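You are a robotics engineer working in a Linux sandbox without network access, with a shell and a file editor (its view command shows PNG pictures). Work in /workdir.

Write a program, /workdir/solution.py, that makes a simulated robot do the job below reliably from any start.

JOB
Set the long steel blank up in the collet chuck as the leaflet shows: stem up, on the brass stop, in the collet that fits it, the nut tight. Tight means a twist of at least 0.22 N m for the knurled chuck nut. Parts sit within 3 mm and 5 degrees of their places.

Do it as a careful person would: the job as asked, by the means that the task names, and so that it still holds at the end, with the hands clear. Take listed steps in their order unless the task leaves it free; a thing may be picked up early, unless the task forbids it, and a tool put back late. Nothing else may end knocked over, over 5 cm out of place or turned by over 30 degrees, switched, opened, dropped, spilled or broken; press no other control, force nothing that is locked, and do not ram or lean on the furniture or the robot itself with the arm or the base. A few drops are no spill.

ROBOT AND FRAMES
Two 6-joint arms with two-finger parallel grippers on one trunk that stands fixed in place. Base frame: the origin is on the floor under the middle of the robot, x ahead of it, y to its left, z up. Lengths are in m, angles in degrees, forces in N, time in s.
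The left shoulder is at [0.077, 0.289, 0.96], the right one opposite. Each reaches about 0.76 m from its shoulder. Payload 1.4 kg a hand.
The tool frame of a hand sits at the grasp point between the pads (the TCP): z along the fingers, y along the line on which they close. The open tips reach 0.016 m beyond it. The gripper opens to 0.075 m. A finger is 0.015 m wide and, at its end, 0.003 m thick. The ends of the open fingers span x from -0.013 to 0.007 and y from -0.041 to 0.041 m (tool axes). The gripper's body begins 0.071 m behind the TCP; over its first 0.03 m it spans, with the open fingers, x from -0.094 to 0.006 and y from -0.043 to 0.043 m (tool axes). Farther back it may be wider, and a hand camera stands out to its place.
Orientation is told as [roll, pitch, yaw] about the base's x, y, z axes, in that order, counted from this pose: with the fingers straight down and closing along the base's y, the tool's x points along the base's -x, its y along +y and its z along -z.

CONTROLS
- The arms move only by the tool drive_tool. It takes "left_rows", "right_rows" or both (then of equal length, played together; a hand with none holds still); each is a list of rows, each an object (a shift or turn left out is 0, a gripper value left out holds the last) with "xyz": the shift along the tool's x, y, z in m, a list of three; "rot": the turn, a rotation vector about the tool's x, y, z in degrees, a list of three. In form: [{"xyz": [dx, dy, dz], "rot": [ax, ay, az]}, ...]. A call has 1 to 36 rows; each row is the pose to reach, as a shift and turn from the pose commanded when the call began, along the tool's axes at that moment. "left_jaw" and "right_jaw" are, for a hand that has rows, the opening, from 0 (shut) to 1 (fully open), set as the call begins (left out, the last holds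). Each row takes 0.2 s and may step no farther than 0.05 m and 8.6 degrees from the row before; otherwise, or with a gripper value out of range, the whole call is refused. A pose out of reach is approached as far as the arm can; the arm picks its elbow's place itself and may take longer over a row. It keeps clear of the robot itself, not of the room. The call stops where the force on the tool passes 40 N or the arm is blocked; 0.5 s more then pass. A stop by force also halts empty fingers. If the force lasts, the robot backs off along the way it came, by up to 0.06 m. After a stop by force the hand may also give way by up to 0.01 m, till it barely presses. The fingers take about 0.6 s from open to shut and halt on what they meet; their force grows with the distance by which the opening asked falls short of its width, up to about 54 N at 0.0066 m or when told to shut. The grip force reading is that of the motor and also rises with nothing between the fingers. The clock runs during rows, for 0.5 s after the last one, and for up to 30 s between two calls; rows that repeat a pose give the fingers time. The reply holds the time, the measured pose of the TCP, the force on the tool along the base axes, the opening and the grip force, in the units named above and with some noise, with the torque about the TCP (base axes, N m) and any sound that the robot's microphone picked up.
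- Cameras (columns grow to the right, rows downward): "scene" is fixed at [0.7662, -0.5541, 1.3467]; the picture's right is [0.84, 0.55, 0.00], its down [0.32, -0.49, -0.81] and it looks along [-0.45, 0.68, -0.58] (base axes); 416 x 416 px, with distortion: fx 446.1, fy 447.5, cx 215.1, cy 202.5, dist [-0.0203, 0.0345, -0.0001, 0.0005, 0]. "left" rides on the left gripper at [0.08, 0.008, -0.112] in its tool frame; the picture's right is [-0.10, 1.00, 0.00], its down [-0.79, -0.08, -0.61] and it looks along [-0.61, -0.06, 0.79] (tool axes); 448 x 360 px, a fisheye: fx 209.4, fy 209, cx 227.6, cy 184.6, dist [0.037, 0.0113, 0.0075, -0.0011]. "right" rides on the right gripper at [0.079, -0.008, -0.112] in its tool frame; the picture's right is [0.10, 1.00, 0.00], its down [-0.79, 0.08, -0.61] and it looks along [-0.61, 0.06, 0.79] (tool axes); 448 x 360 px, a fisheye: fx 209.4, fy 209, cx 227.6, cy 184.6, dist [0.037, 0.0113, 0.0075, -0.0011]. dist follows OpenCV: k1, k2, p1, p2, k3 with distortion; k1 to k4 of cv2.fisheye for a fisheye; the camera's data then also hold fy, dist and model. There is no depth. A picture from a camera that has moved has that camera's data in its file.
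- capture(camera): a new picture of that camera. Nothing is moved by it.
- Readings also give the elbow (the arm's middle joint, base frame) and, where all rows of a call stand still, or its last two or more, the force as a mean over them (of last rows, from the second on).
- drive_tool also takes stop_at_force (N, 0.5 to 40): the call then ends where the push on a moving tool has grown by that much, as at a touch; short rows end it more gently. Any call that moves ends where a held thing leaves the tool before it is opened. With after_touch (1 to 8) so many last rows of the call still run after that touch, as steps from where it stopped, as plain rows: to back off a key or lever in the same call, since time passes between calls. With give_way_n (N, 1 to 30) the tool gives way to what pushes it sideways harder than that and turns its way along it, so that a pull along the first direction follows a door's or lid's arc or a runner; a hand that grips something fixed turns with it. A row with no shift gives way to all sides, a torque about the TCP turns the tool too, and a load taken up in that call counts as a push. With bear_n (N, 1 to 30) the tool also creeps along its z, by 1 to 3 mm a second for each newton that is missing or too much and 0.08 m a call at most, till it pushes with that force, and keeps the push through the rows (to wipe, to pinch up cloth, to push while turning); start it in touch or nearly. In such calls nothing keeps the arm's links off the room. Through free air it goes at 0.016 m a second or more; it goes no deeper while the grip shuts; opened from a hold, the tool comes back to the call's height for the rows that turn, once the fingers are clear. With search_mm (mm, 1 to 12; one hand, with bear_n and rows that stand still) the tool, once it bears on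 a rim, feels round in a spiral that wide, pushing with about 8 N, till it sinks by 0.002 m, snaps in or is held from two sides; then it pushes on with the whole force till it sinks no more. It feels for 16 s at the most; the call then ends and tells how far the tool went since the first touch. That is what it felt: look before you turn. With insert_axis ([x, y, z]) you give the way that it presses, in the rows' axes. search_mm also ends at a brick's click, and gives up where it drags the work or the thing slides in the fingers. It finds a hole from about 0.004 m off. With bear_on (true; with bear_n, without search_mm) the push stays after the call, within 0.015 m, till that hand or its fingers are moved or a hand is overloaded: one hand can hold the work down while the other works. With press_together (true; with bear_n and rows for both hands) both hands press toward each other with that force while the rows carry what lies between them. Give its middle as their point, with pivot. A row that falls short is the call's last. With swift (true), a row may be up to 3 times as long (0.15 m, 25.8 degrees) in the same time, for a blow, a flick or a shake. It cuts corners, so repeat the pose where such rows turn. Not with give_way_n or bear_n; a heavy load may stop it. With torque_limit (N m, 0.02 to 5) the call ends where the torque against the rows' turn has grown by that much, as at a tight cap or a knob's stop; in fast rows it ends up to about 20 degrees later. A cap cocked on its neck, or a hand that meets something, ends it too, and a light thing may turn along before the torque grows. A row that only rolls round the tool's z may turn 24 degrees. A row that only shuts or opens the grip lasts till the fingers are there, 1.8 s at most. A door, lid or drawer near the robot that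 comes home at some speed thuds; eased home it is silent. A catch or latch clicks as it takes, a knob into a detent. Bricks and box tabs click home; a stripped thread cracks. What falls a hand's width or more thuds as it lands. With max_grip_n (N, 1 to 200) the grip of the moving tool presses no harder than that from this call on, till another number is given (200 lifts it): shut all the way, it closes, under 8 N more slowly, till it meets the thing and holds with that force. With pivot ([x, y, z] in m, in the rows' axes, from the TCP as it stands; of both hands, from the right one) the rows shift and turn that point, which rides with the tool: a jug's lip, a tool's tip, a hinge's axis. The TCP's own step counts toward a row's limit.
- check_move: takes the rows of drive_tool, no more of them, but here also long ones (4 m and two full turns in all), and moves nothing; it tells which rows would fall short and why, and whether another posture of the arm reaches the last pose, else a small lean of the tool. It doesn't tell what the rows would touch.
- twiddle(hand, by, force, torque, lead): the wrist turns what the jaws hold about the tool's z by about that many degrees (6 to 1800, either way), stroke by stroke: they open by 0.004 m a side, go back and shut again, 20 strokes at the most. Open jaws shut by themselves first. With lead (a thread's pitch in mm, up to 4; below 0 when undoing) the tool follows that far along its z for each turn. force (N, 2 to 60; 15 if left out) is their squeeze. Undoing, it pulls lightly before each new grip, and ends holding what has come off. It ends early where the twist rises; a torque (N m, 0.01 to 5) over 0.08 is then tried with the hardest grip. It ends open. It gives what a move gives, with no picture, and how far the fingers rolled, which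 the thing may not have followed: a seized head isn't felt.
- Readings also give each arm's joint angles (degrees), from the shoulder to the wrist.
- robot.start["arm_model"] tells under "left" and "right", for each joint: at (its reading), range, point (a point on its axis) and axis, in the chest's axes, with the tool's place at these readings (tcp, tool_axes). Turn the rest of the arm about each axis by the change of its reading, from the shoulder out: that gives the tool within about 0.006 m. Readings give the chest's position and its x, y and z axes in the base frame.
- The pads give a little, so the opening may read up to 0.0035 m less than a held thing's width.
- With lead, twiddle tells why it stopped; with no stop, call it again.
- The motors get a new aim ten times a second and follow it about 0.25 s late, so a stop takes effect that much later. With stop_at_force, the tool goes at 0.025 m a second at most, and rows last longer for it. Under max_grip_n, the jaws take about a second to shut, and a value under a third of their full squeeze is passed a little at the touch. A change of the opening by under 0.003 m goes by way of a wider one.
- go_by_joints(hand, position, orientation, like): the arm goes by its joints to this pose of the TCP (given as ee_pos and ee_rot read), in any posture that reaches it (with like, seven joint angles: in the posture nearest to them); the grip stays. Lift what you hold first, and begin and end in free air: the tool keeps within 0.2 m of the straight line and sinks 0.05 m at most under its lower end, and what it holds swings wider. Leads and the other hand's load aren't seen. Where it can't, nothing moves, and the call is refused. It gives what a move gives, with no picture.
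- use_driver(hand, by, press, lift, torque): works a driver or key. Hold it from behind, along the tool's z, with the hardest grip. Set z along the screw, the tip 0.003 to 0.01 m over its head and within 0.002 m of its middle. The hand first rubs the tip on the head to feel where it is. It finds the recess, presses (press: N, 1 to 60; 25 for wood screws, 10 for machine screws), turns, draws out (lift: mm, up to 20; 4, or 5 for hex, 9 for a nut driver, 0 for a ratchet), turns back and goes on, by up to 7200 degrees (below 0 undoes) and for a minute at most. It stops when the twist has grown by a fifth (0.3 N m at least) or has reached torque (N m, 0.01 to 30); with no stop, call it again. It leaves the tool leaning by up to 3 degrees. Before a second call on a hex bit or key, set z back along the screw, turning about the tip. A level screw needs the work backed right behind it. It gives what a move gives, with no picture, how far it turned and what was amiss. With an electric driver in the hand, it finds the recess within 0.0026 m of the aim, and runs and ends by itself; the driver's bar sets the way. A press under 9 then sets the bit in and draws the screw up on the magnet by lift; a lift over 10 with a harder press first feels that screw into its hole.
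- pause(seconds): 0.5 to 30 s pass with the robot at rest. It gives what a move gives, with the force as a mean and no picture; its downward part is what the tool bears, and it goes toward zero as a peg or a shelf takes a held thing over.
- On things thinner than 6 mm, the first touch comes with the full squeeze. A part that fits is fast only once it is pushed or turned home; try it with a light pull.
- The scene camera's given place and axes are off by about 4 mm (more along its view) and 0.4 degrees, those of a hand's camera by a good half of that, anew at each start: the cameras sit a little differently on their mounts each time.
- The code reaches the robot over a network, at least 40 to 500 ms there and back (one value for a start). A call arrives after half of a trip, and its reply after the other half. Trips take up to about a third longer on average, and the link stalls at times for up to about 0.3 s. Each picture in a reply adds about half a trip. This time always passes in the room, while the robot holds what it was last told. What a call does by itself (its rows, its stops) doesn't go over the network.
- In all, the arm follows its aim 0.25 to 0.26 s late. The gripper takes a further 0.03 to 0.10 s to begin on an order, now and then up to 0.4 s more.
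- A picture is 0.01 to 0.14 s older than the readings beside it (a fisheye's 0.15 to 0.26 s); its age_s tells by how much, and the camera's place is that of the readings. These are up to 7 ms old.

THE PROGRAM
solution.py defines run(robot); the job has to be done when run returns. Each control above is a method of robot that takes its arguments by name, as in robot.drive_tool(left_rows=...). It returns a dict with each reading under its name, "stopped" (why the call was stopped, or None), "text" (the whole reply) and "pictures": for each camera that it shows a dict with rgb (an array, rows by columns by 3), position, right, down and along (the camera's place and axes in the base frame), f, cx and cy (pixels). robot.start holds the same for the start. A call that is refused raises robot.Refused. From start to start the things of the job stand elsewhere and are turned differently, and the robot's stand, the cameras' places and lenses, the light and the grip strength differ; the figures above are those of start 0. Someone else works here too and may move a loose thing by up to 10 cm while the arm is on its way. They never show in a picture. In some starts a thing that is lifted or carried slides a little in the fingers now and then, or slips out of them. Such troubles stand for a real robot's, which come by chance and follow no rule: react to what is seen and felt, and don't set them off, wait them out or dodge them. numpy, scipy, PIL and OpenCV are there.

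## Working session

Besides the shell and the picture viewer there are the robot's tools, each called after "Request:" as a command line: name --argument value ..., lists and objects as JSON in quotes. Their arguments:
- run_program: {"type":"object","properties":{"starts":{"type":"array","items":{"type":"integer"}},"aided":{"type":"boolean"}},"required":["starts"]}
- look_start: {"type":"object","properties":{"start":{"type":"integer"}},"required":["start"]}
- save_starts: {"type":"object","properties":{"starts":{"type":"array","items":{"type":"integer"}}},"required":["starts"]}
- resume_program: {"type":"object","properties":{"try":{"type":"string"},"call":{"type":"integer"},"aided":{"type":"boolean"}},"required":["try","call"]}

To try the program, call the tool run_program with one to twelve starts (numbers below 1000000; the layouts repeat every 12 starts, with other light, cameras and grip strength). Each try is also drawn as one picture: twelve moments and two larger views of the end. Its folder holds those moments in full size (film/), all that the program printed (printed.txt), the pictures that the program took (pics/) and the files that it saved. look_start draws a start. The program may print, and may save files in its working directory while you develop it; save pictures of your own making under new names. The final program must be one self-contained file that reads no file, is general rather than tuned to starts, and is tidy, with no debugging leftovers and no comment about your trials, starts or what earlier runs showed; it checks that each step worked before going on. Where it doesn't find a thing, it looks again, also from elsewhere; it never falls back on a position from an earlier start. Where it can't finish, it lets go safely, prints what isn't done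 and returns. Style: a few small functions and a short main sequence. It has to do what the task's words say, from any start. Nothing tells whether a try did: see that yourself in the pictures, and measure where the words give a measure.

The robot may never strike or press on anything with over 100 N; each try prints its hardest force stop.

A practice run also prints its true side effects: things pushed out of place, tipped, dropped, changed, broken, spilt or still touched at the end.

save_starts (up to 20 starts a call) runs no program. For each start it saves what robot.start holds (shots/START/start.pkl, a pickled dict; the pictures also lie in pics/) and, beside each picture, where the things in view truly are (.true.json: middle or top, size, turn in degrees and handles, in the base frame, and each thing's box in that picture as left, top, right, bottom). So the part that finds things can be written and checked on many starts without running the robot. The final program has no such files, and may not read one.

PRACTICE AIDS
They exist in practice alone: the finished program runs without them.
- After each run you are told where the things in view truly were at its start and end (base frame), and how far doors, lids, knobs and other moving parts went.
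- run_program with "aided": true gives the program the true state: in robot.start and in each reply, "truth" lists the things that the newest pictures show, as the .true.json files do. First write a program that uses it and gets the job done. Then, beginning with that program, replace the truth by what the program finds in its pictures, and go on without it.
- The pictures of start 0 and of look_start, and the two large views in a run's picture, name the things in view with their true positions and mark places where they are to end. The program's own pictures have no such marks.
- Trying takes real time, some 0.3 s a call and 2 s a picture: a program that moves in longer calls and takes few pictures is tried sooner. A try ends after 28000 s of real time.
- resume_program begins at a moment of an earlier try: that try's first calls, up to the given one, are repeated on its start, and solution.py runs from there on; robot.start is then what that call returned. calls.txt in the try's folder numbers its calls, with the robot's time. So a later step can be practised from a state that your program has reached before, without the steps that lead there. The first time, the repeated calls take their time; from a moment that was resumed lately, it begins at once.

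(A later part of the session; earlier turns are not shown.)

```bash
cd /workdir/dev && cat p2.py
```

```text
# ---------------------------------------------------------------- arms

def row_count(move, shift, turn):
    return int(max(norm(move[:3, 3]) / shift, norm(rotvec(move)) / turn)) + 1


class Arm:
    """An arm. Its poses are the true ones: the readings, corrected by the errors learnt from pictures."""

    PLAY = np.array([0.07, 0.06, 0.06, 0.1, 0.1, 0.12]) * DEG
    BACKLASH = 0.127 * DEG

    def __init__(self, robot, belief, side):
        self.robot, self.belief, self.side, self.sign = robot, belief, side, 1 if side == "left" else -1
        self.shoulder = np.array([0.06, 0.3 * self.sign, 0.96])
        self.errors = [side + kind for kind in (" offsets", " sag", " play", " mount", " shoulder")]
        sigmas = (np.array([1.2, 1.8, 1.5, 2.5, 2.5, 2.5]) * DEG, np.full(3, 0.2 * DEG), self.PLAY,
                  np.array([2.2, 1.5, 2.4, 3, 3, 3]) * MM, np.array([6, 6, 2]) * MM)
        for name, sigma in zip(self.errors, sigmas):
            belief.put(name, 0 * sigma, sigma)
        self.q = self.shortfall = np.zeros(6)
        self.note(robot.start)
        self.given_mount = inv(self.reading) @ View(robot.start["pictures"][side]).given
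        self.seen_at, self.calibrated, self.held = self.q, False, None

    def note(self, reply, swings=()):
        """Keep the readings of a reply. The first joint trails its motor, which came by way of `swings`."""
        turn = Rotation.from_euler("xyz", reply[self.side + "_ee_rot"], degrees=True).as_rotvec()
        self.reading = pose(reply[self.side + "_ee_pos"], turn) @ DOWN
        q, swing = joints(self.sign, self.reading), self.q[0]
        for motor in [motor for motor in swings if abs(motor - q[0]) > 0.5 * DEG] + [q[0]]:
            swing = np.clip(swing, motor - self.BACKLASH, motor + self.BACKLASH)
        self.q, self.width = np.r_[swing, q[1:]], reply[self.side + "_grip_width"]
        self.force = np.array(reply.get(self.side + "_mean force", reply[self.side + "_contact_force"]))
        self.torque = np.array(reply[self.side + "_wrist_torque"])
        return reply["stopped"]

    def error(self, q):
        """How far the joints truly are from these readings: offsets, play, and sag and slack under gravity."""
        offsets, sag, play = (self.belief[name] for name in self.errors[:3])
        levers = np.sin(np.cumsum(q[1:4]))
        slack = self.BACKLASH * np.tanh([14 * levers[2], -6 * q[4]])
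        return offsets + play + np.r_[0, (sag + 0.33 * DEG) * levers, 0, 0] + np.r_[0, 0, 0, slack, 0]

    def tcp(self, q=None):
        q = self.q if q is None else q
        return pose(self.belief[self.errors[4]]) @ links(self.sign, q + self.error(q))[2]

    def readings_at(self, tcp):
        q = joints(self.sign, pose(-self.belief[self.errors[4]]) @ tcp)
        return q - self.error(q - self.error(q))

    def room(self, tcp):
        """How far the joints are from their limits at a pose."""
        q = self.readings_at(tcp)
        return min(joint_room(q), joint_room(q + self.error(q)) + 6 * DEG)

    def mount(self):
        shift, turn = self.belief[self.errors[3]].reshape(2, 3)
        return pose(shift) @ self.given_mount @ pose(turn=turn)

    def pieces(self):
        """The convex pieces of the hand that its camera sees, in the tool frame."""
        finger = np.r_[FINGER, [[0.007, 0.025, -0.073], [-0.08, 0, -0.073]]] + self.width / 2 * Y
        body = [[x, y * side, z] for x, y, z in ((0.006, 0.06, -0.068), (-0.03, 0.06, -0.058), (-0.01, 0.03, -0.14))
                for side in (-1, 0, 1)]
        return [finger[1:5], finger[1:5] * [1, -1, 1], finger[[0, 1, 4, 5, 6, 7]],
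                finger[[0, 1, 4, 5, 6, 7]] * [1, -1, 1], np.array(body)]

    def spheres(self, tcp, width):
        """Spheres (x, y, z, radius) that cover the arm's end and its load."""
        elbow, wrist, _ = links(self.sign, joints(self.sign, tcp))
        finger = np.array([[3, 1, 13, 3], [-4, 1, 13, 3], [3, 2, 3, 4], [-13, 2, 3, 4], [2, 3, -10, 5], [-23, 3, -10, 5],
                           [0, 6, -25, 7], [-34, 6, -25, 7], [-4, 10, -43, 10], [-45, 10, -43, 10],
                           [-7, 13, -64, 15], [-33, 13, -64, 15], [-59, 13, -64, 15], [-84, 13, -64, 15]]) * MM
        finger[:, 1] += width / 2
        body = np.array([[x, y, -80, 20] for x in (-14, -44, -76) for y in (-26, 0, 26)]
                        + [[x, 4 * self.sign, -120, 12] for x in (5, 25, 45, 65)]
                        + [[-44, 0, -120, 34], [-44, 0, -165, 38], [87, 8 * self.sign, -121, 20]]) * MM
        spheres = np.r_[finger, finger * [1, -1, 1, 1], body]
        if self.held:
            spheres = np.r_[spheres, np.c_[placed(self.held.anchor, self.held.rim_spheres), np.full(12, 0.004)]]
        spheres[:, :3] = placed(tcp, spheres[:, :3])
        forearm = np.linspace(elbow[:3, 3], wrist[:3, 3], 4)
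        return np.r_[spheres, np.c_[np.r_[forearm, placed(wrist, [[0.065, 0, -WRIST_DROP]])], np.full(5, 0.05)]]

    def drive(self, poses, width=None, **options):
        """Go through these poses; tell why the move was stopped, if it was."""
        way = np.array([self.q + self.shortfall])
        for q in map(self.readings_at, poses):
            count = row_count(inv(links(self.sign, way[-1])[2]) @ links(self.sign, q)[2], 0.04, 8 * DEG)
            way = np.r_[way, np.linspace(way[-1], q, count + 1)[1:]]
        steps = [inv(links(self.sign, way[0])[2]) @ links(self.sign, q)[2] for q in way[1:]]
        rows = [{"xyz": step[:3, 3].tolist(), "rot": (rotvec(step) / DEG).tolist()} for step in steps]
        if width is not None:
            options[self.side + "_jaw"] = float(np.clip(width / JAW, 0, 1))
        stopped = self.note(self.robot.drive_tool(**{self.side + "_rows": rows}, **options), way[:, 0])
        behind = np.r_[(way[-1] - self.q)[:5], 0]
        self.shortfall = behind * (not stopped and abs(behind).max() > 1.8 * DEG)
        self.check_grip(stopped)
        return stopped

    def check_grip(self, stopped=None):
        if self.held and (self.width < 1.3 * self.held.radius or "left the tool" in str(stopped)):
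            part = self.let_go()
            part.fallen = True
            raise Lost(f"the {part.name} slipped out of the fingers")

    def let_go(self):
        """Open the fingers from what they hold."""
        part, self.held = self.held, None
        part.put(part.frame(), LOOSE)
        self.drive([self.tcp()] * 2, 2 * part.radius + 0.012)
        return part

    def line(self, goal, step):
        """The poses on the straight way to a goal."""
        start = self.tcp()
        way = inv(start) @ goal
        count = min(row_count(way, step, 6 * DEG), 30)
        return [start @ pose(way[:3, 3] * t, rotvec(way) * t) for t in np.linspace(0, 1, count + 1)[1:]]

    def ascent(self, tcp):
        """The poses above a pose, 2 cm apart, drawn in toward the shoulder where the reach asks for it."""
        way, inward, least = [tcp], -heading(self.readings_at(tcp)[0]), min(self.room(tcp) - 2 * DEG, 5 * DEG)
        for lift in np.arange(0.01, BENCH + 0.28 - tcp[2, 3], 0.01):
            tries = (pose(lift * Z + back * inward) @ tcp for back in np.arange(0, lift, 0.005))
            way += [next((raised for raised in tries if self.room(raised) > least), way[-1])]
        return way[::2]

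    def view(self):
        """A new picture from this hand, at rest."""
        self.note(self.robot.pause(seconds=0.5))
        self.check_grip()
        keep = np.exp(-abs(self.q - self.seen_at).max() / (30 * DEG) - 0.06)
        self.belief.loosen(self.errors[2], self.PLAY * np.sqrt(1 - keep ** 2), keep)
        self.seen_at = self.q
        return View(self.robot.capture(camera=self.side)["pictures"][self.side], self)


# ---------------------------------------------------------------- the bench

class Bench:
    """What is known of the bench: its landmarks, the parts and what stands in the way."""

    def __init__(self, robot):
        self.robot, self.belief = robot, Belief()
        self.arms = [Arm(robot, self.belief, side) for side in ("left", "right")]
        self.views, self.posts, self.loose = [], {}, make_parts(self.belief)
        self.arm = self.leaflet = None

    def chuck(self, height):
        return np.r_[self.belief["chuck"][:2], BENCH + height]

    def landmarks(self):
        marks = [("chuck", bolt) for bolt in placed(pose(self.chuck(0), self.belief["chuck"][2] * Z), BOLTS)]
        marks += [(name, self.belief[name]) for name in list(RINGS)[1:] if name in self.belief]
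        return [(name, np.r_[place[:2], RINGS[name][-1]]) for name, place in marks]

    def register(self, view, seen):
        """Correct the arm and the landmarks by the places at which a view shows landmarks {index: place}."""
        pixels = view.pixels(list(seen.values()))
        names = [self.landmarks()[i][0] for i in seen]
        sigma = np.array([[0.2 if name == "chuck" else 0.5 if "seat" in name else 0.3] for name in names])
        self.belief.update(view.arm.errors + sorted(set(names)), lambda: (
            view.pixels(np.array([place for _, place in self.landmarks()])[list(seen)]) - pixels) / sigma)

    def look(self, arm):
        """Take a picture from a hand and learn from the landmarks in it where the hand is."""
        view, seen = arm.view(), {}
        for i, (name, place) in enumerate(self.landmarks()):
            sight = view.camera()[:3, 3] - place
            if sight[2] > (0.6 if "seat" in name else 0.35) * norm(sight):
                seen.update({i: found for _, found in ring_matches(view, name, place, 0.008 if arm.calibrated else 0.012)[:1]})
        if seen:
            self.register(view, seen)
        self.views.append(view)
        return view

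    def vacant(self, places):
        """Which of these places are before the leaflet and not taken by a landmark."""
        vacant = placed(inv(self.leaflet), places)[..., 0] < 0.005
        for _, mark in self.landmarks()[4:]:
            vacant &= norm((places - mark)[..., :2], axis=-1) > 0.02
        return vacant

    def clearance(self, spheres, but=()):
        """The least distance of these spheres from the bench and what stands on it."""
        centres, radii = spheres[:, :3], spheres[:, 3]
        gaps = [centres[:, 2] - BENCH + np.where(radii > 0.011, -0.008, 0.015)]
        if self.leaflet is not None:
            gaps.append(-placed(inv(self.leaflet), centres)[:, 0] - 0.008 * (radii > 0.011))
        parts = {part.name: part.posts() for part in self.loose if part.anchor is not None and not part.holder}
        for name, posts in {**self.posts, **parts}.items():
            for x, y, radius, top in posts if name not in but else ():
                beside, above = np.hypot(centres[:, 0] - x, centres[:, 1] - y) - radius, centres[:, 2] - top
                gaps.append(np.where(np.minimum(beside, above) > 0, np.hypot(beside, above), np.maximum(beside, above)))
        return (np.min(gaps, 0) - radii).min()


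def route(bench, arm, goal, width):
    """The way to a goal, up, across and down, that keeps clear of things with the least lift."""
    options, ascents = [], (arm.ascent(arm.tcp()), arm.ascent(goal))
    for height, fold in [(height, 0) for height in np.arange(0.04, 0.29, 0.04)] + [(0.12, 20), (0.2, 20)]:
        up, down = (way[:1] + [tcp for tcp in way[1:] if tcp[2, 3] < BENCH + height] for way in ascents)
        ends = arm.readings_at(up[-1]), arm.readings_at(down[-1])
        count = int((abs(ends[1] - ends[0]).sum() / DEG + 3 * fold) / 7.5) + 2
        across = np.linspace(*ends, count) + np.outer(np.sin(np.linspace(0, np.pi, count)), [0, -fold, fold, 0, 0, 0]) * DEG
        way = up[1:] + [arm.tcp(q) for q in across[1:-1]] + down[::-1]
        gaps = np.array([bench.clearance(arm.spheres(tcp, max(width, arm.width))) for tcp in way])
        options.append(((np.maximum(0, 1 - gaps / 0.04) ** 4).sum() + height / 5 + fold / 400, way))
    return min(options, key=lambda option: option[0])[1]


def travel(bench, arm, goal, width=None):
    """Take a hand to a goal through free air."""
    way = route(bench, arm, goal, width or 0)
    for first in range(0, len(way), 17):
        stopped = arm.drive(way[first:first + 17], width if first == 0 else None)
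        if stopped:
            raise Trouble("the arm was stopped on its way: " + stopped)


def park(bench, arm):
    travel(bench, arm, hand_pose([0.19, 0.4 * arm.sign, 1.0], 20 * DEG * arm.sign, 0))


def strain(bench, arm, tcp, width, but=(), roomy=0.02):
    """How awkward a pose is: 0 with room to spare, infinite out of reach or in collision."""
    room = arm.room(tcp)
    gap = bench.clearance(arm.spheres(tcp, width), but) if room > 0 else -1
    return np.inf if gap < 0 else max(0, 1 - room / (12 * DEG)) ** 2 + 3 * max(0, 1 - gap / roomy) ** 2


def vantage(bench, arm, point, yaw, lean, back=0.12):
    """A pose from which the hand looks at a point, as near to this yaw and lean as it can."""
    def cost(option):
        return strain(bench, arm, option[1], JAW, roomy=0.06) + option[0]

    options = [(abs(a) / 40 + abs(b * DEG - lean) / (20 * DEG), hand_pose(point, yaw + a * DEG, b * DEG) @ pose(-back * Z))
               for a in range(-90, 91, 15) for b in range(0, 51, 10)]
    best = min(options, key=cost)
    return best[1] if cost(best) < np.inf else None


# ---------------------------------------------------------------- finding things

def chuck_candidates(views):
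    """Places that look like the chuck's teal plate on the green bench, the likeliest first."""
    step = 4 * MM
    places, score = grid([0.45, 0, BENCH + 0.012], 0.64, step)[85:-75], 0
    for view in views:
        sight = view.camera()[:3, 3] - places
        teal = view.shows(is_teal, places) & (sight[..., 2] > 0.5 * norm(sight, axis=2))
        like = share(teal, 0.02, 0.046, step) * (1 - share(teal, 0.062, 0.08, step)) ** 4
        like *= share(view.shows(is_green, places), 0.06, 0.08, step)
        score = score + (0.5 * cv2.dilate(like, np.ones((15, 15))) + 0.1 * like if view.arm else like)
    for _ in range(4):
        best = places[np.unravel_index(score.argmax(), score.shape)]
        if score.max() > 0.15:
            yield best
        score[norm(places - best, axis=2) < 0.09] = 0


def find_leaflet(views, chuck):
    """The frame of the leaflet's face, x pointing into it; its foot runs along the bench's front edge."""
    depths, best = np.arange(-0.16, 0.34, 0.003), (0.5, None)
    for angle in np.arange(-80, 81) * DEG:
        places = np.r_[chuck[:2], BENCH + 0.002] + depths[:, None, None] * heading(angle)
        places = places + np.arange(-0.2, 0.25, 0.01)[:, None] * heading(angle - np.pi / 2)
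        green, white = (np.array([view.shows(test, places) for view in views]) for test in (is_green, is_white))
        foot = (green[:, :-4] & white[:, 4:]).any(0).mean(1) * (depths[2:-2] > 0.12)
        front = (~green[:, :-4] & green[:, 4:]).any(0).mean(1) * (depths[2:-2] < -0.04)
        foot = np.convolve(foot, [0.3, 0.4, 0.3], "same")
        if foot.max() + front.max() / 2 > best[0]:
            best = foot.max() + front.max() / 2, pose(places[foot.argmax() + 2, 20], angle * Z)
    return None if best[1] is None else best[1] @ pose(turn=20 * DEG * Y)


def find_bolts(view, near):
    """The turn of the chuck's plate and the places of its bolts {index: place}, if the view shows three."""
    found = ring_matches(view, "chuck", near, 0.1, 0.6 * MM)[:14]
    best = (0, None)
    for a, b in ((a, b) for _, a in found for _, b in found if abs(norm(a - b) - 2 * BOLTS[1, 0]) < 0.01):
        turn = np.arctan2(*(b - a)[1::-1])
        corners = placed(pose(a, turn * Z), (BOLTS - BOLTS[0]) * norm(a - b) / (2 * BOLTS[1, 0]))
        bolts = {i: match for i in range(4) for match in found[::-1] if norm(match[1] - corners[i]) < 0.007}
        score = sum(like for like, _ in bolts.values())
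        if len(bolts) > 2 and score > best[0] and view.shows(is_teal, grid(corners.mean(0), 0.04, 0.004)).mean() > 0.1:
            best = score, (turn, {i: bolts[i][1] for i in bolts})
    return best[1]


def fit_mount(arm, views):
    """Learn where the camera sits from the outline of the open fingers."""
    light = cv2.GaussianBlur(np.mean([view.rgb @ BRIGHT for view in views], 0), (0, 0), 0.7)
    sides = np.diff(FINGER, axis=0)
    spots = np.r_[np.linspace(0.35, 0.95, 8), 1.3, 1.6, 2.4, 2.5, 2.6, np.linspace(3.15, 3.85, 6), np.linspace(4.1, 4.7, 8)]
    along = sides[spots.astype(int)]
    points = FINGER[spots.astype(int)] + along * (spots % 1)[:, None] + JAW / 2 * Y
    points, along = np.r_[points, points * [1, -1, 1]], np.r_[along, along * [-1, 1, -1]]

    def pixels(shift=0):
        return views[0].pixels(points + shift * along, arm.mount())

    for reach, sigma in ((9, 4), (4, 2), (2, 0.4)):
        normals = unit(pixels(0.01) - pixels()) @ [[0, -1], [1, 0]]
        image = -np.log(light + 10) if reach > 2 else -light
        found, _ = steepest(lambda at: cv2.remap(image, np.float32(at), None, cv2.INTER_CUBIC), pixels(), normals, reach)
        arm.belief.update(arm.errors[3:], lambda: ((pixels() - found) * normals).sum(1, keepdims=True) / sigma)


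def bearing(arm, point):
    return np.arctan2(point[1] - 0.3 * arm.sign, point[0] - 0.06)


def sight_chuck(bench, arm, near):
    """Look for the chuck's bolts near a place; if they are there, tie this arm to them."""
    for turn, lean, aside in ((0, 0, 0.03), (40, 0, 0.03), (-40, 0, 0.03), (0, 10, -0.02)):
        point = near + aside * heading(bearing(arm, near))
        goal = vantage(bench, arm, point, bearing(arm, near) + turn * DEG, lean * DEG, 0.14)
        if goal is None:
            continue
        travel(bench, arm, goal, JAW)
        view = arm.view()
        found = find_bolts(view, near)
        if found:
            if "chuck" not in bench.belief:
                bench.belief.put("chuck", np.r_[near[:2], found[0]], [0.015, 0.015, 0.2])
            halves = round((found[0] - bench.belief["chuck"][2]) / np.pi)
            bench.register(view, {(i + 2 * halves) % 4: place for i, place in found[1].items()})
            bench.views.append(view)
            return True
    return False


def find_rings(bench):
    """Take the coloured rings and the empty seats on the grey boards as further landmarks."""
    def is_new(view, place):
        board = np.r_[place[:2], BENCH + BOARD] + turned_solid((24, 0))
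        return view.shows(is_grey, board).mean() > 0.4 and all(norm(place - mark) > 0.03 for _, mark in bench.landmarks())

    for name in [name for name in list(RINGS)[1:] if name not in bench.belief]:
        found = [(like, place) for view in bench.views[-3:]
                 for like, place in ring_matches(view, name, bench.chuck(0), 0.26, 1.3 * MM)[:4] if like > 0.75 and is_new(view, place)]
        votes = [sum(like for like, other in found if norm(other - place) < 0.005) for _, place in found]
        if max(votes, default=0) > 1.6:
            bench.belief.put(name, found[np.argmax(votes)][1][:2], 0.005)


def calibrate(bench, arm):
    """Look at the chuck and its surroundings from several sides, to learn the errors of an arm."""
    for turn, lean, aside in ((35, 0, 0), (70, 0, 0.04), (40, 20, 0.08), (0, 35, 0), (-35, 15, 0.06), (-70, 0, 0), (0, 15, 0.08)):
        yaw = bearing(arm, bench.chuck(0)) + arm.sign * turn * DEG
        goal = vantage(bench, arm, bench.chuck(0.012) + aside * heading(yaw), yaw, lean * DEG, 0.13)
        if goal is not None:
            travel(bench, arm, goal, JAW)
            bench.look(arm)
            find_rings(bench)
    fit_mount(arm, [view for view in bench.views if view.arm is arm])
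    arm.calibrated = True


def find_posts(bench):
    """Upright cylinders (x, y, radius, top) round the chuck, the spare collets and the hose parts."""
    places = grid(bench.chuck(0.035), 0.42, 0.006)
    plastic = sum(view.shows(is_plastic, places) for view in bench.views)
    seen = sum(view.shows(lambda r, g, b: r == r, places) for view in bench.views)
    hoses = []
    for place in places[(plastic > 0.7 * seen) & (seen > 1) & (placed(inv(bench.leaflet), places)[..., 0] < -0.01)]:
        if all(norm(place[:2] - post[:2]) > 0.01 for post in hoses):
            hoses.append((*place[:2], 0.012, BENCH + 0.068))
    marks = [(x, y, 0.014, z) for _, (x, y, z) in bench.landmarks()]
    if "collet seat" in bench.belief and "blue ring" in bench.belief:
        marks.append((*2 * bench.belief["collet seat"] - bench.belief["blue ring"], 0.014, BENCH + 0.046))
    return {"hoses": hoses, "marks": marks,
            "chuck": [(*bench.chuck(0)[:2], radius, BENCH + top) for radius, top in ((0.031, 0.032), (0.023, 0.052))],
            "nose": [(*bench.chuck(0)[:2], 0.015, BENCH + MOUTH)]}


def survey(bench):
    views = [View(bench.robot.start["pictures"][arm.side], arm) for arm in bench.arms]
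    for arm in bench.arms:
        park(bench, arm)
    scene = View(bench.robot.capture(camera="scene")["pictures"]["scene"])
    for near in chuck_candidates(views + [scene]):
        if bench.leaflet is None:
            bench.leaflet = find_leaflet([scene], near)
        arm = bench.arm = bench.arms[0 if near[1] > -0.02 else 1]
        bench.posts["all"] = [(*near[:2], 0.5, BENCH + 0.1)]
        if sight_chuck(bench, arm, near):
            calibrate(bench, arm)
            for part in bench.loose:
                locate(bench, bench.views, part)
            bench.posts = find_posts(bench)
            return
        park(bench, arm)
    raise Trouble("the chuck was not found")
```

```bash
cd /workdir/dev && cat p3.py
```

```text
# ---------------------------------------------------------------- the parts

def margins(x, y, z, roll, pitch):
    """How far a part may be shifted (mm) and tilted (degrees) about the place where it is gripped."""
    return np.array([x * MM, y * MM, z * MM, roll * DEG, pitch * DEG, 1e-6])


LOOSE = margins(4, 4, 4, 8, 8)


class Patch:
    """A turned piece of a part: its colour, the share of it that has this colour, and what it is seen on."""

    def __init__(self, colour, fill, ground, radius, low, high):
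        self.colour, self.fill, self.ground, self.middle = colour, fill, ground, (low + high) / 2 * MM * Z
        circle = heading(np.arange(12) * 30 * DEG)
        heights = np.interp(circle[:, :1], [-0.7, 0.7], [low, high]) * Z
        self.probes = np.r_[0.7 * radius * circle + 0.85 * heights + 0.15 * heights.mean(0),
                            (radius + 5) * circle + heights + 3 * circle[:, :1] * Z] * MM

    def likeness(self, views, places, axis, alone=True):
        """For each of these places of the part's foot, how much the views look like the piece, alone on its ground."""
        total, weight = 0, 0.2 * len(views) ** 0.5
        for view in views:
            sight = places - view.camera()[:3, 3]
            side = unit(np.cross(axis, sight))
            axes = np.stack([np.cross(axis, side) * np.sign(sight @ axis)[:, None], side, axis + 0 * side], 1)
            colours = view.colours(places[:, None] + self.probes @ axes)
            seen, same, ground = (mask.reshape(-1, 2, 12).mean(2).T for mask in
                                  (np.isfinite(colours[0]), self.colour(*colours), self.ground(*colours)))
            (inside, outside), ground = same / (seen + 1e-3), ground[1] / (seen[1] + 1e-3)
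            like = np.minimum(inside / self.fill, 1) * ((1 - outside) ** 2 * np.minimum(0.45 + ground, 1)) ** alone
            total, weight = total + like * seen.prod(0), weight + seen.prod(0)
        return total / weight


class Outline:
    """The outline of a convex turned piece of a part, at which a tint falls off."""

    def __init__(self, tint, *profile):
        self.tint, self.solid = tint, turned_solid(*profile)

    def marks(self, view, frame):
        """Points of the part along the outline in a view, and the outward normals in the picture."""
        pixels = view.pixels(placed(frame, self.solid))
        hull = cv2.convexHull(np.float32(pixels), returnPoints=False)[:, 0]
        hull = np.r_[hull, hull[0]]
        sides = np.diff(pixels[hull], axis=0)
        run = np.r_[0, np.cumsum(norm(sides, axis=1))]
        spots = np.arange(0.01, run[-1], 2.5)
        points = np.transpose([np.interp(spots, run, column) for column in self.solid[hull].T])
        return points, unit(sides[np.searchsorted(run, spots) - 1] @ [[0, -1], [1, 0]])

    def contrast(self, view, pixels, normals):
        fall = view.tone(self.tint, pixels - normals) - view.tone(self.tint, pixels + normals)
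        return np.clip(np.nan_to_num(fall if fall.ndim == 2 else norm(fall, axis=2)) / 25, -0.3, 1 / self.tint.ndim)


class Band(Outline):
    """A painted band round a part; its two edges show where it faces the camera."""

    def marks(self, view, frame):
        first, second = self.solid.reshape(2, -1, 3)
        face = unit(np.cross(np.cross(Z, first), second - first))
        shown = (face * unit(placed(inv(frame), view.camera()[:3, 3]) - first)).sum(1) > 0.3
        points, across = np.r_[first[shown], second[shown]], np.r_[second[shown], first[shown]]
        here, onward, beyond = (view.pixels(placed(frame, at)) for at in (points, points + np.cross(Z, points) / 99, across))
        normals = unit(onward - here) @ [[0, -1], [1, 0]]
        return points, normals * np.sign(((here - beyond) * normals).sum(1, keepdims=True))


class Part:
    """A turned part. Its frame lies at its foot, z along its axis. Sizes (mm) are its radius, its length and where it is
    gripped; heights those of its foot where it stands, meets the chuck, is let go and sits; tilts those at which it rests."""

    def __init__(self, belief, name, sizes, heights, tilts, patch, outlines, body=None, sleeve=None):
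        self.belief, self.name, self.tilts = belief, name, tilts
        self.patch, self.outlines, self.body, self.sleeve = patch, outlines, body, sleeve
        self.radius, self.length, self.grip = np.multiply(sizes, MM)
        self.stand, self.rim, self.drop, self.seat = np.multiply(heights, MM)
        self.rim_spheres = turned_solid((sizes[0] - 3, 3), (sizes[0] - 3, sizes[1] / 3))[::8]
        self.anchor, self.holder, self.fallen, self.sleeved = None, None, False, False
        belief.put(name + " swell", np.zeros(3), 0.5)

    def put(self, frame, doubt, holder=None):
        """Take the part to be at this pose, within these margins."""
        self.anchor, self.holder, self.sleeved = inv(holder.tcp()) @ frame if holder else frame, holder, False
        self.belief.put(self.name, np.zeros(6), doubt)

    def conform(self, sigma):
        """If the part is where it was put, within these margins, hold it to that; tell whether it is."""
        off = self.belief[self.name]
        doubt = self.belief.spread(self.name) + np.diag(sigma ** 2 + margins(0.7, 0.7, 0.7, 1.5, 1.5) ** 2)
        log('  conform', self.name, round(off @ inv(doubt) @ off, 1), (off[:5] / [MM, MM, MM, DEG, DEG]).round(1))
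        if off @ inv(doubt) @ off > 16:
            return False
        self.belief.update([self.name], lambda: (self.belief[self.name] / sigma)[:, None] / 10, trust=10)
        return True

    def rests_flat(self):
        """Hold the part to the level on which it was found; heights are less sure far from the chuck."""
        level = 1 + (norm(self.foot()[:2] - self.belief["chuck"][:2]) / 0.11) ** 2
        return self.conform(margins(level, 99, 99, 99, 1) if is_lying(self.frame()) else margins(99, 99, level, 0.5, 0.5))

    def frame(self):
        frame = self.anchor @ pose(self.grip * Z) @ pose(*self.belief[self.name].reshape(2, 3)) @ pose(-self.grip * Z)
        return self.holder.tcp() @ frame if self.holder else frame

    def foot(self):
        return self.frame()[:3, 3]

    def posts(self):
        frame = self.frame()
        spine = placed(frame, np.linspace(0, self.length * Z, 6)[0 if frame[2, 2] < 0.9 else 5:])
        return [(x, y, self.radius, z + self.radius * norm(frame[:2, 2])) for x, y, z in spine]

    def attitudes(self, tilt, level):
        """Its poses when it rests with this tilt at this height over the bench. The stop's two ends are alike."""
        height = {0: self.grip, 180: self.length - self.grip}.get(tilt, self.radius)
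        turns = [0] if tilt % 180 == 0 else range(90, 270, 15) if self.name == "stop" else range(0, 360, 15)
        return [pose((BENCH + level + height) * Z, turn * DEG * Z) @ pose(turn=tilt * DEG * Y) @ pose(-self.grip * Z)
                for turn in turns]


def is_lying(frame):
    return abs(frame[2, 2]) < 0.7


def make_parts(belief):
    return [Part(belief, "stop", (8.3, 30, 23), (0, 76, 66, 20), (0, 90), Patch(is_brass, 0.9, is_green, 8, 0, 30),
                 [Outline(YELLOW, (6.8, 0), (7.8, 1), (7.8, 28.5), (6.4, 29.8))]),
            Part(belief, "collet", (13, 36, 30), (0, 76, 56, 50), (0, 82, 180), Patch(is_red, 0.35, is_green, 12.8, 26, 36),
                 [Band(RED, (10.25, 35.8), (7.55, 35.8)), Band(RED, (12.3, 25.7), (12.8, 29.5)),
                  Outline(ANY_TINT, (8.35, 0), (12.8, 29), (10.1, 35.8))], body=Patch(is_steel, 0.6, is_green, 10, 0, 22)),
            Part(belief, "blank", (6, 85, 49), (10, 86, 54, 50), (0, 90), Patch(is_black, 0.3, lambda r, g, b: g > 55, 2.1, 66, 85),
                 [Outline(-BRIGHT, (2.1, 66.5), (2.1, 83.6)), Outline(ANY_TINT, (5, 0), (5.8, 1), (5.8, 61.8), (2.1, 66.5))],
                 body=Patch(is_steel, 0.6, is_green, 6, 0, 60),
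                 sleeve=[Patch(is_white, 0.55, is_grey, 10.5, 0, 15), Outline(BRIGHT, (11, 0.5), (11, 14.5))]),
            Part(belief, "nut", (21, 26, 15), (0, 93, 70, 68), (0, 90, 180), Patch(is_black, 0.85, is_green, 21, 0, 24),
                 [Outline(-BRIGHT, (20.9, 0), (20.9, 20), (16.5, 25.3)), Outline(ANY_TINT, (7.1, 25.3))])]


def spot(bench, views, part, tilt, step=2 * MM):
    """Search views of the work place for a part that rests with this tilt: (likeness, frame)."""
    centre, best = bench.chuck(0) + 0.08 * bench.leaflet[:3, 0], (0, None)
    second = part.sleeve[0] if part.sleeve and not part.fallen else part.body if tilt or part.sleeve else None
    patches = [part.patch, second] if second else [part.patch]
    for level in (0, BOARD) if part.fallen else [part.stand]:
        attitudes = part.attitudes(tilt, level)
        places = grid(np.r_[centre[:2], placed(attitudes[0], part.patch.middle)[2]], 0.36, step)
        votes = sum(cv2.dilate(np.uint8(part.patch.colour(*colours)), np.ones((11, 11))) - 0.5 * np.isfinite(colours[0])
                    for colours in (view.colours(places) for view in views))
        places = places[(votes > 0) & bench.vacant(places)]
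        for attitude in attitudes if len(places) else ():
            feet = places - attitude[:3, :3] @ part.patch.middle
            like = np.prod([patch.likeness(views, feet, attitude[:3, 2]) for patch in patches], 0) ** (1 / len(patches))
            peak = (norm(feet - feet[like.argmax()], axis=1) < 0.007) & (like >= 0.9 * like.max())
            if like.max() > best[0]:
                best = like.max(), pose(feet[peak].mean(0), rotvec(attitude))
    log('spot', part.name, round(best[0], 2), *([] if best[1] is None else [placed(best[1], part.length / 2 * Z).round(4) * 1000, best[1][:3, 2]]), tr(part.name))
    return best


GUESSES = np.random.default_rng(0).normal(size=(1000, 6))


def snap(view, part, outlines):
    """The likely change of a part's pose at which its outlines meet the most contrast in a view."""
    frame, camera, best = part.frame(), view.camera(), np.zeros((1, 6))
    marks = [outline.marks(view, frame) for outline in outlines]
    root = np.linalg.cholesky(part.belief.spread(part.name) + np.diag([1, 1, 1, 0, 0, 0]) * MM ** 2)
    for spread in (1.2, 0.4, 0.15):
        guesses = np.r_[best, np.resize(best, GUESSES.shape) + spread * GUESSES]
        shift, turn = np.split((guesses @ root.T)[:, None], 2, axis=2)
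        score = -0.005 * (guesses ** 2).sum(1) * sum(len(points) for points, _ in marks)
        for outline, (points, normals) in zip(outlines, marks):
            moved = placed(frame, points + shift + np.cross(turn, points - part.grip * Z))
            score += outline.contrast(view, view.pixels(moved, camera), normals).sum(1)
        best = guesses[np.argsort(-score)[:5]]
    return root @ best[0]


def fit(view, part):
    """Fit a part's outlines to a view; tell the share of them that was found there, or 0 if it is too small."""
    belief, swell = part.belief, part.name + " swell"
    outlines = part.outlines + part.sleeve[1:] if part.sleeved else part.outlines
    belief.loosen(swell, 0.22, keep=0.9)
    belief.loosen(part.name, margins(0.5, 0.5, 0.5, 0.1, 0.1))
    prior = belief.mean.copy(), belief.cov
    belief.mean[belief.slots[part.name]] += snap(view, part, outlines)
    for reach in (2.5, 2):
        rows, in_sight = [], []
        for n, outline in enumerate(outlines):
            points, normals = outline.marks(view, part.frame())
            pixels = view.pixels(placed(part.frame(), points))
            found, steep = steepest(lambda at: view.tone(outline.tint, at, 200), pixels, normals, reach)
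            rows.append(np.c_[points, normals, found, np.full(len(found), n)][steep > 5])
            in_sight += list(np.isfinite(view.at(pixels)[:, 0]))
        points, normals, found, which = np.split(np.concatenate(rows), [3, 5, 7], axis=1)
        belief.mean, belief.cov = prior[0].copy(), prior[1]
        if len(points) < 12 or np.mean(in_sight) < (0.3 if part.holder else 0.6):
            return 0

        def misfit():
            miss = (view.pixels(placed(part.frame(), points)) - found) * normals
            return (miss.sum(1, keepdims=True) + belief[swell][which.astype(int)]) / 0.3

        belief.update([part.name, swell], misfit, trust=0.3)
    share = (abs(misfit()) < 2.5).sum() / sum(in_sight)
    note_fit(view, part, found, points, share, misfit(), which)
    if share < 0.4:
        belief.mean, belief.cov = prior
    return share * (share >= 0.4)


def fit_views(views, part, frame):
    """Fit a part that rests at about this pose to several views; tell how well they show it there."""
    part.put(frame, LOOSE)
    part.sleeved = part.sleeve and frame[2, 2] > 0.9 and part.sleeve[0].likeness(views, frame[None, :3, 3], Z)[0] > 0.25
    shares = [fit(view, part) for view in sorted(views, key=lambda view: norm((view.camera() - frame)[:3, 3]))]
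    flat = part.rests_flat()
    part.belief.loosen(part.name, margins(3, 3, 2, 0.3, 0.3) if flat and not is_lying(frame) else margins(3, 3, 3, 4, 4))
    log('fit_views', part.name, np.array(shares), flat)
    return np.mean(sorted(shares)[-3:]) * (1 if flat else 0.85)


def locate(bench, views, part, least=0.4):
    """Search the whole work place for a part; tell whether it was found."""
    before = None if part.anchor is None else part.frame()
    spotted = [spot(bench, views, part, tilt) for tilt in (part.tilts if part.fallen else [0])]
    fitted = [(like ** 0.5 * fit_views(views, part, frame), frame) for like, frame in spotted if like > least]
    score, frame = max([(0, before)] + fitted, key=lambda option: option[0])
    if frame is None:
        part.anchor = None
    elif fitted and frame is not fitted[-1][1]:
        fit_views(views, part, frame)
    log('locate', part.name, round(score, 2), *([] if frame is None else [placed(part.frame(), part.length / 2 * Z).round(4) * 1000, part.frame()[:3, 2]]), tr(part.name))
    return score > 0


def hunt(bench, part):
    """Look for a part from several sides: where it last was, then all over the work place."""
    last = [] if part.anchor is None else [part.foot()]
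    for point in last + [bench.chuck(0) + bench.leaflet[:3, :2] @ spot for spot in ((0.08, 0), (0.1, -0.15), (0.08, 0.12))]:
        point = np.r_[point[:2], BENCH + 0.02]
        arm = min(bench.arms, key=lambda arm: abs(point[1] - 0.3 * arm.sign) - 0.2 * arm.calibrated - 0.2 * (arm is bench.arm))
        use(bench, arm)
        views = [bench.look(arm)]
        for turn in (-35, 0, 35):
            goals = (vantage(bench, arm, point, bearing(arm, point) + turn * DEG, 5 * DEG, back) for back in (0.13, 0.2, 0.27))
            goal = next((goal for goal in goals if goal is not None), None)
            if goal is not None:
                travel(bench, arm, goal, JAW)
                views.append(bench.look(arm))
        for other in bench.loose:
            if other is not part:
                locate(bench, views, other, 0.7)
        if locate(bench, views, part):
            return
        part.fallen = True
    raise Trouble(f"the {part.name} was not found")
```

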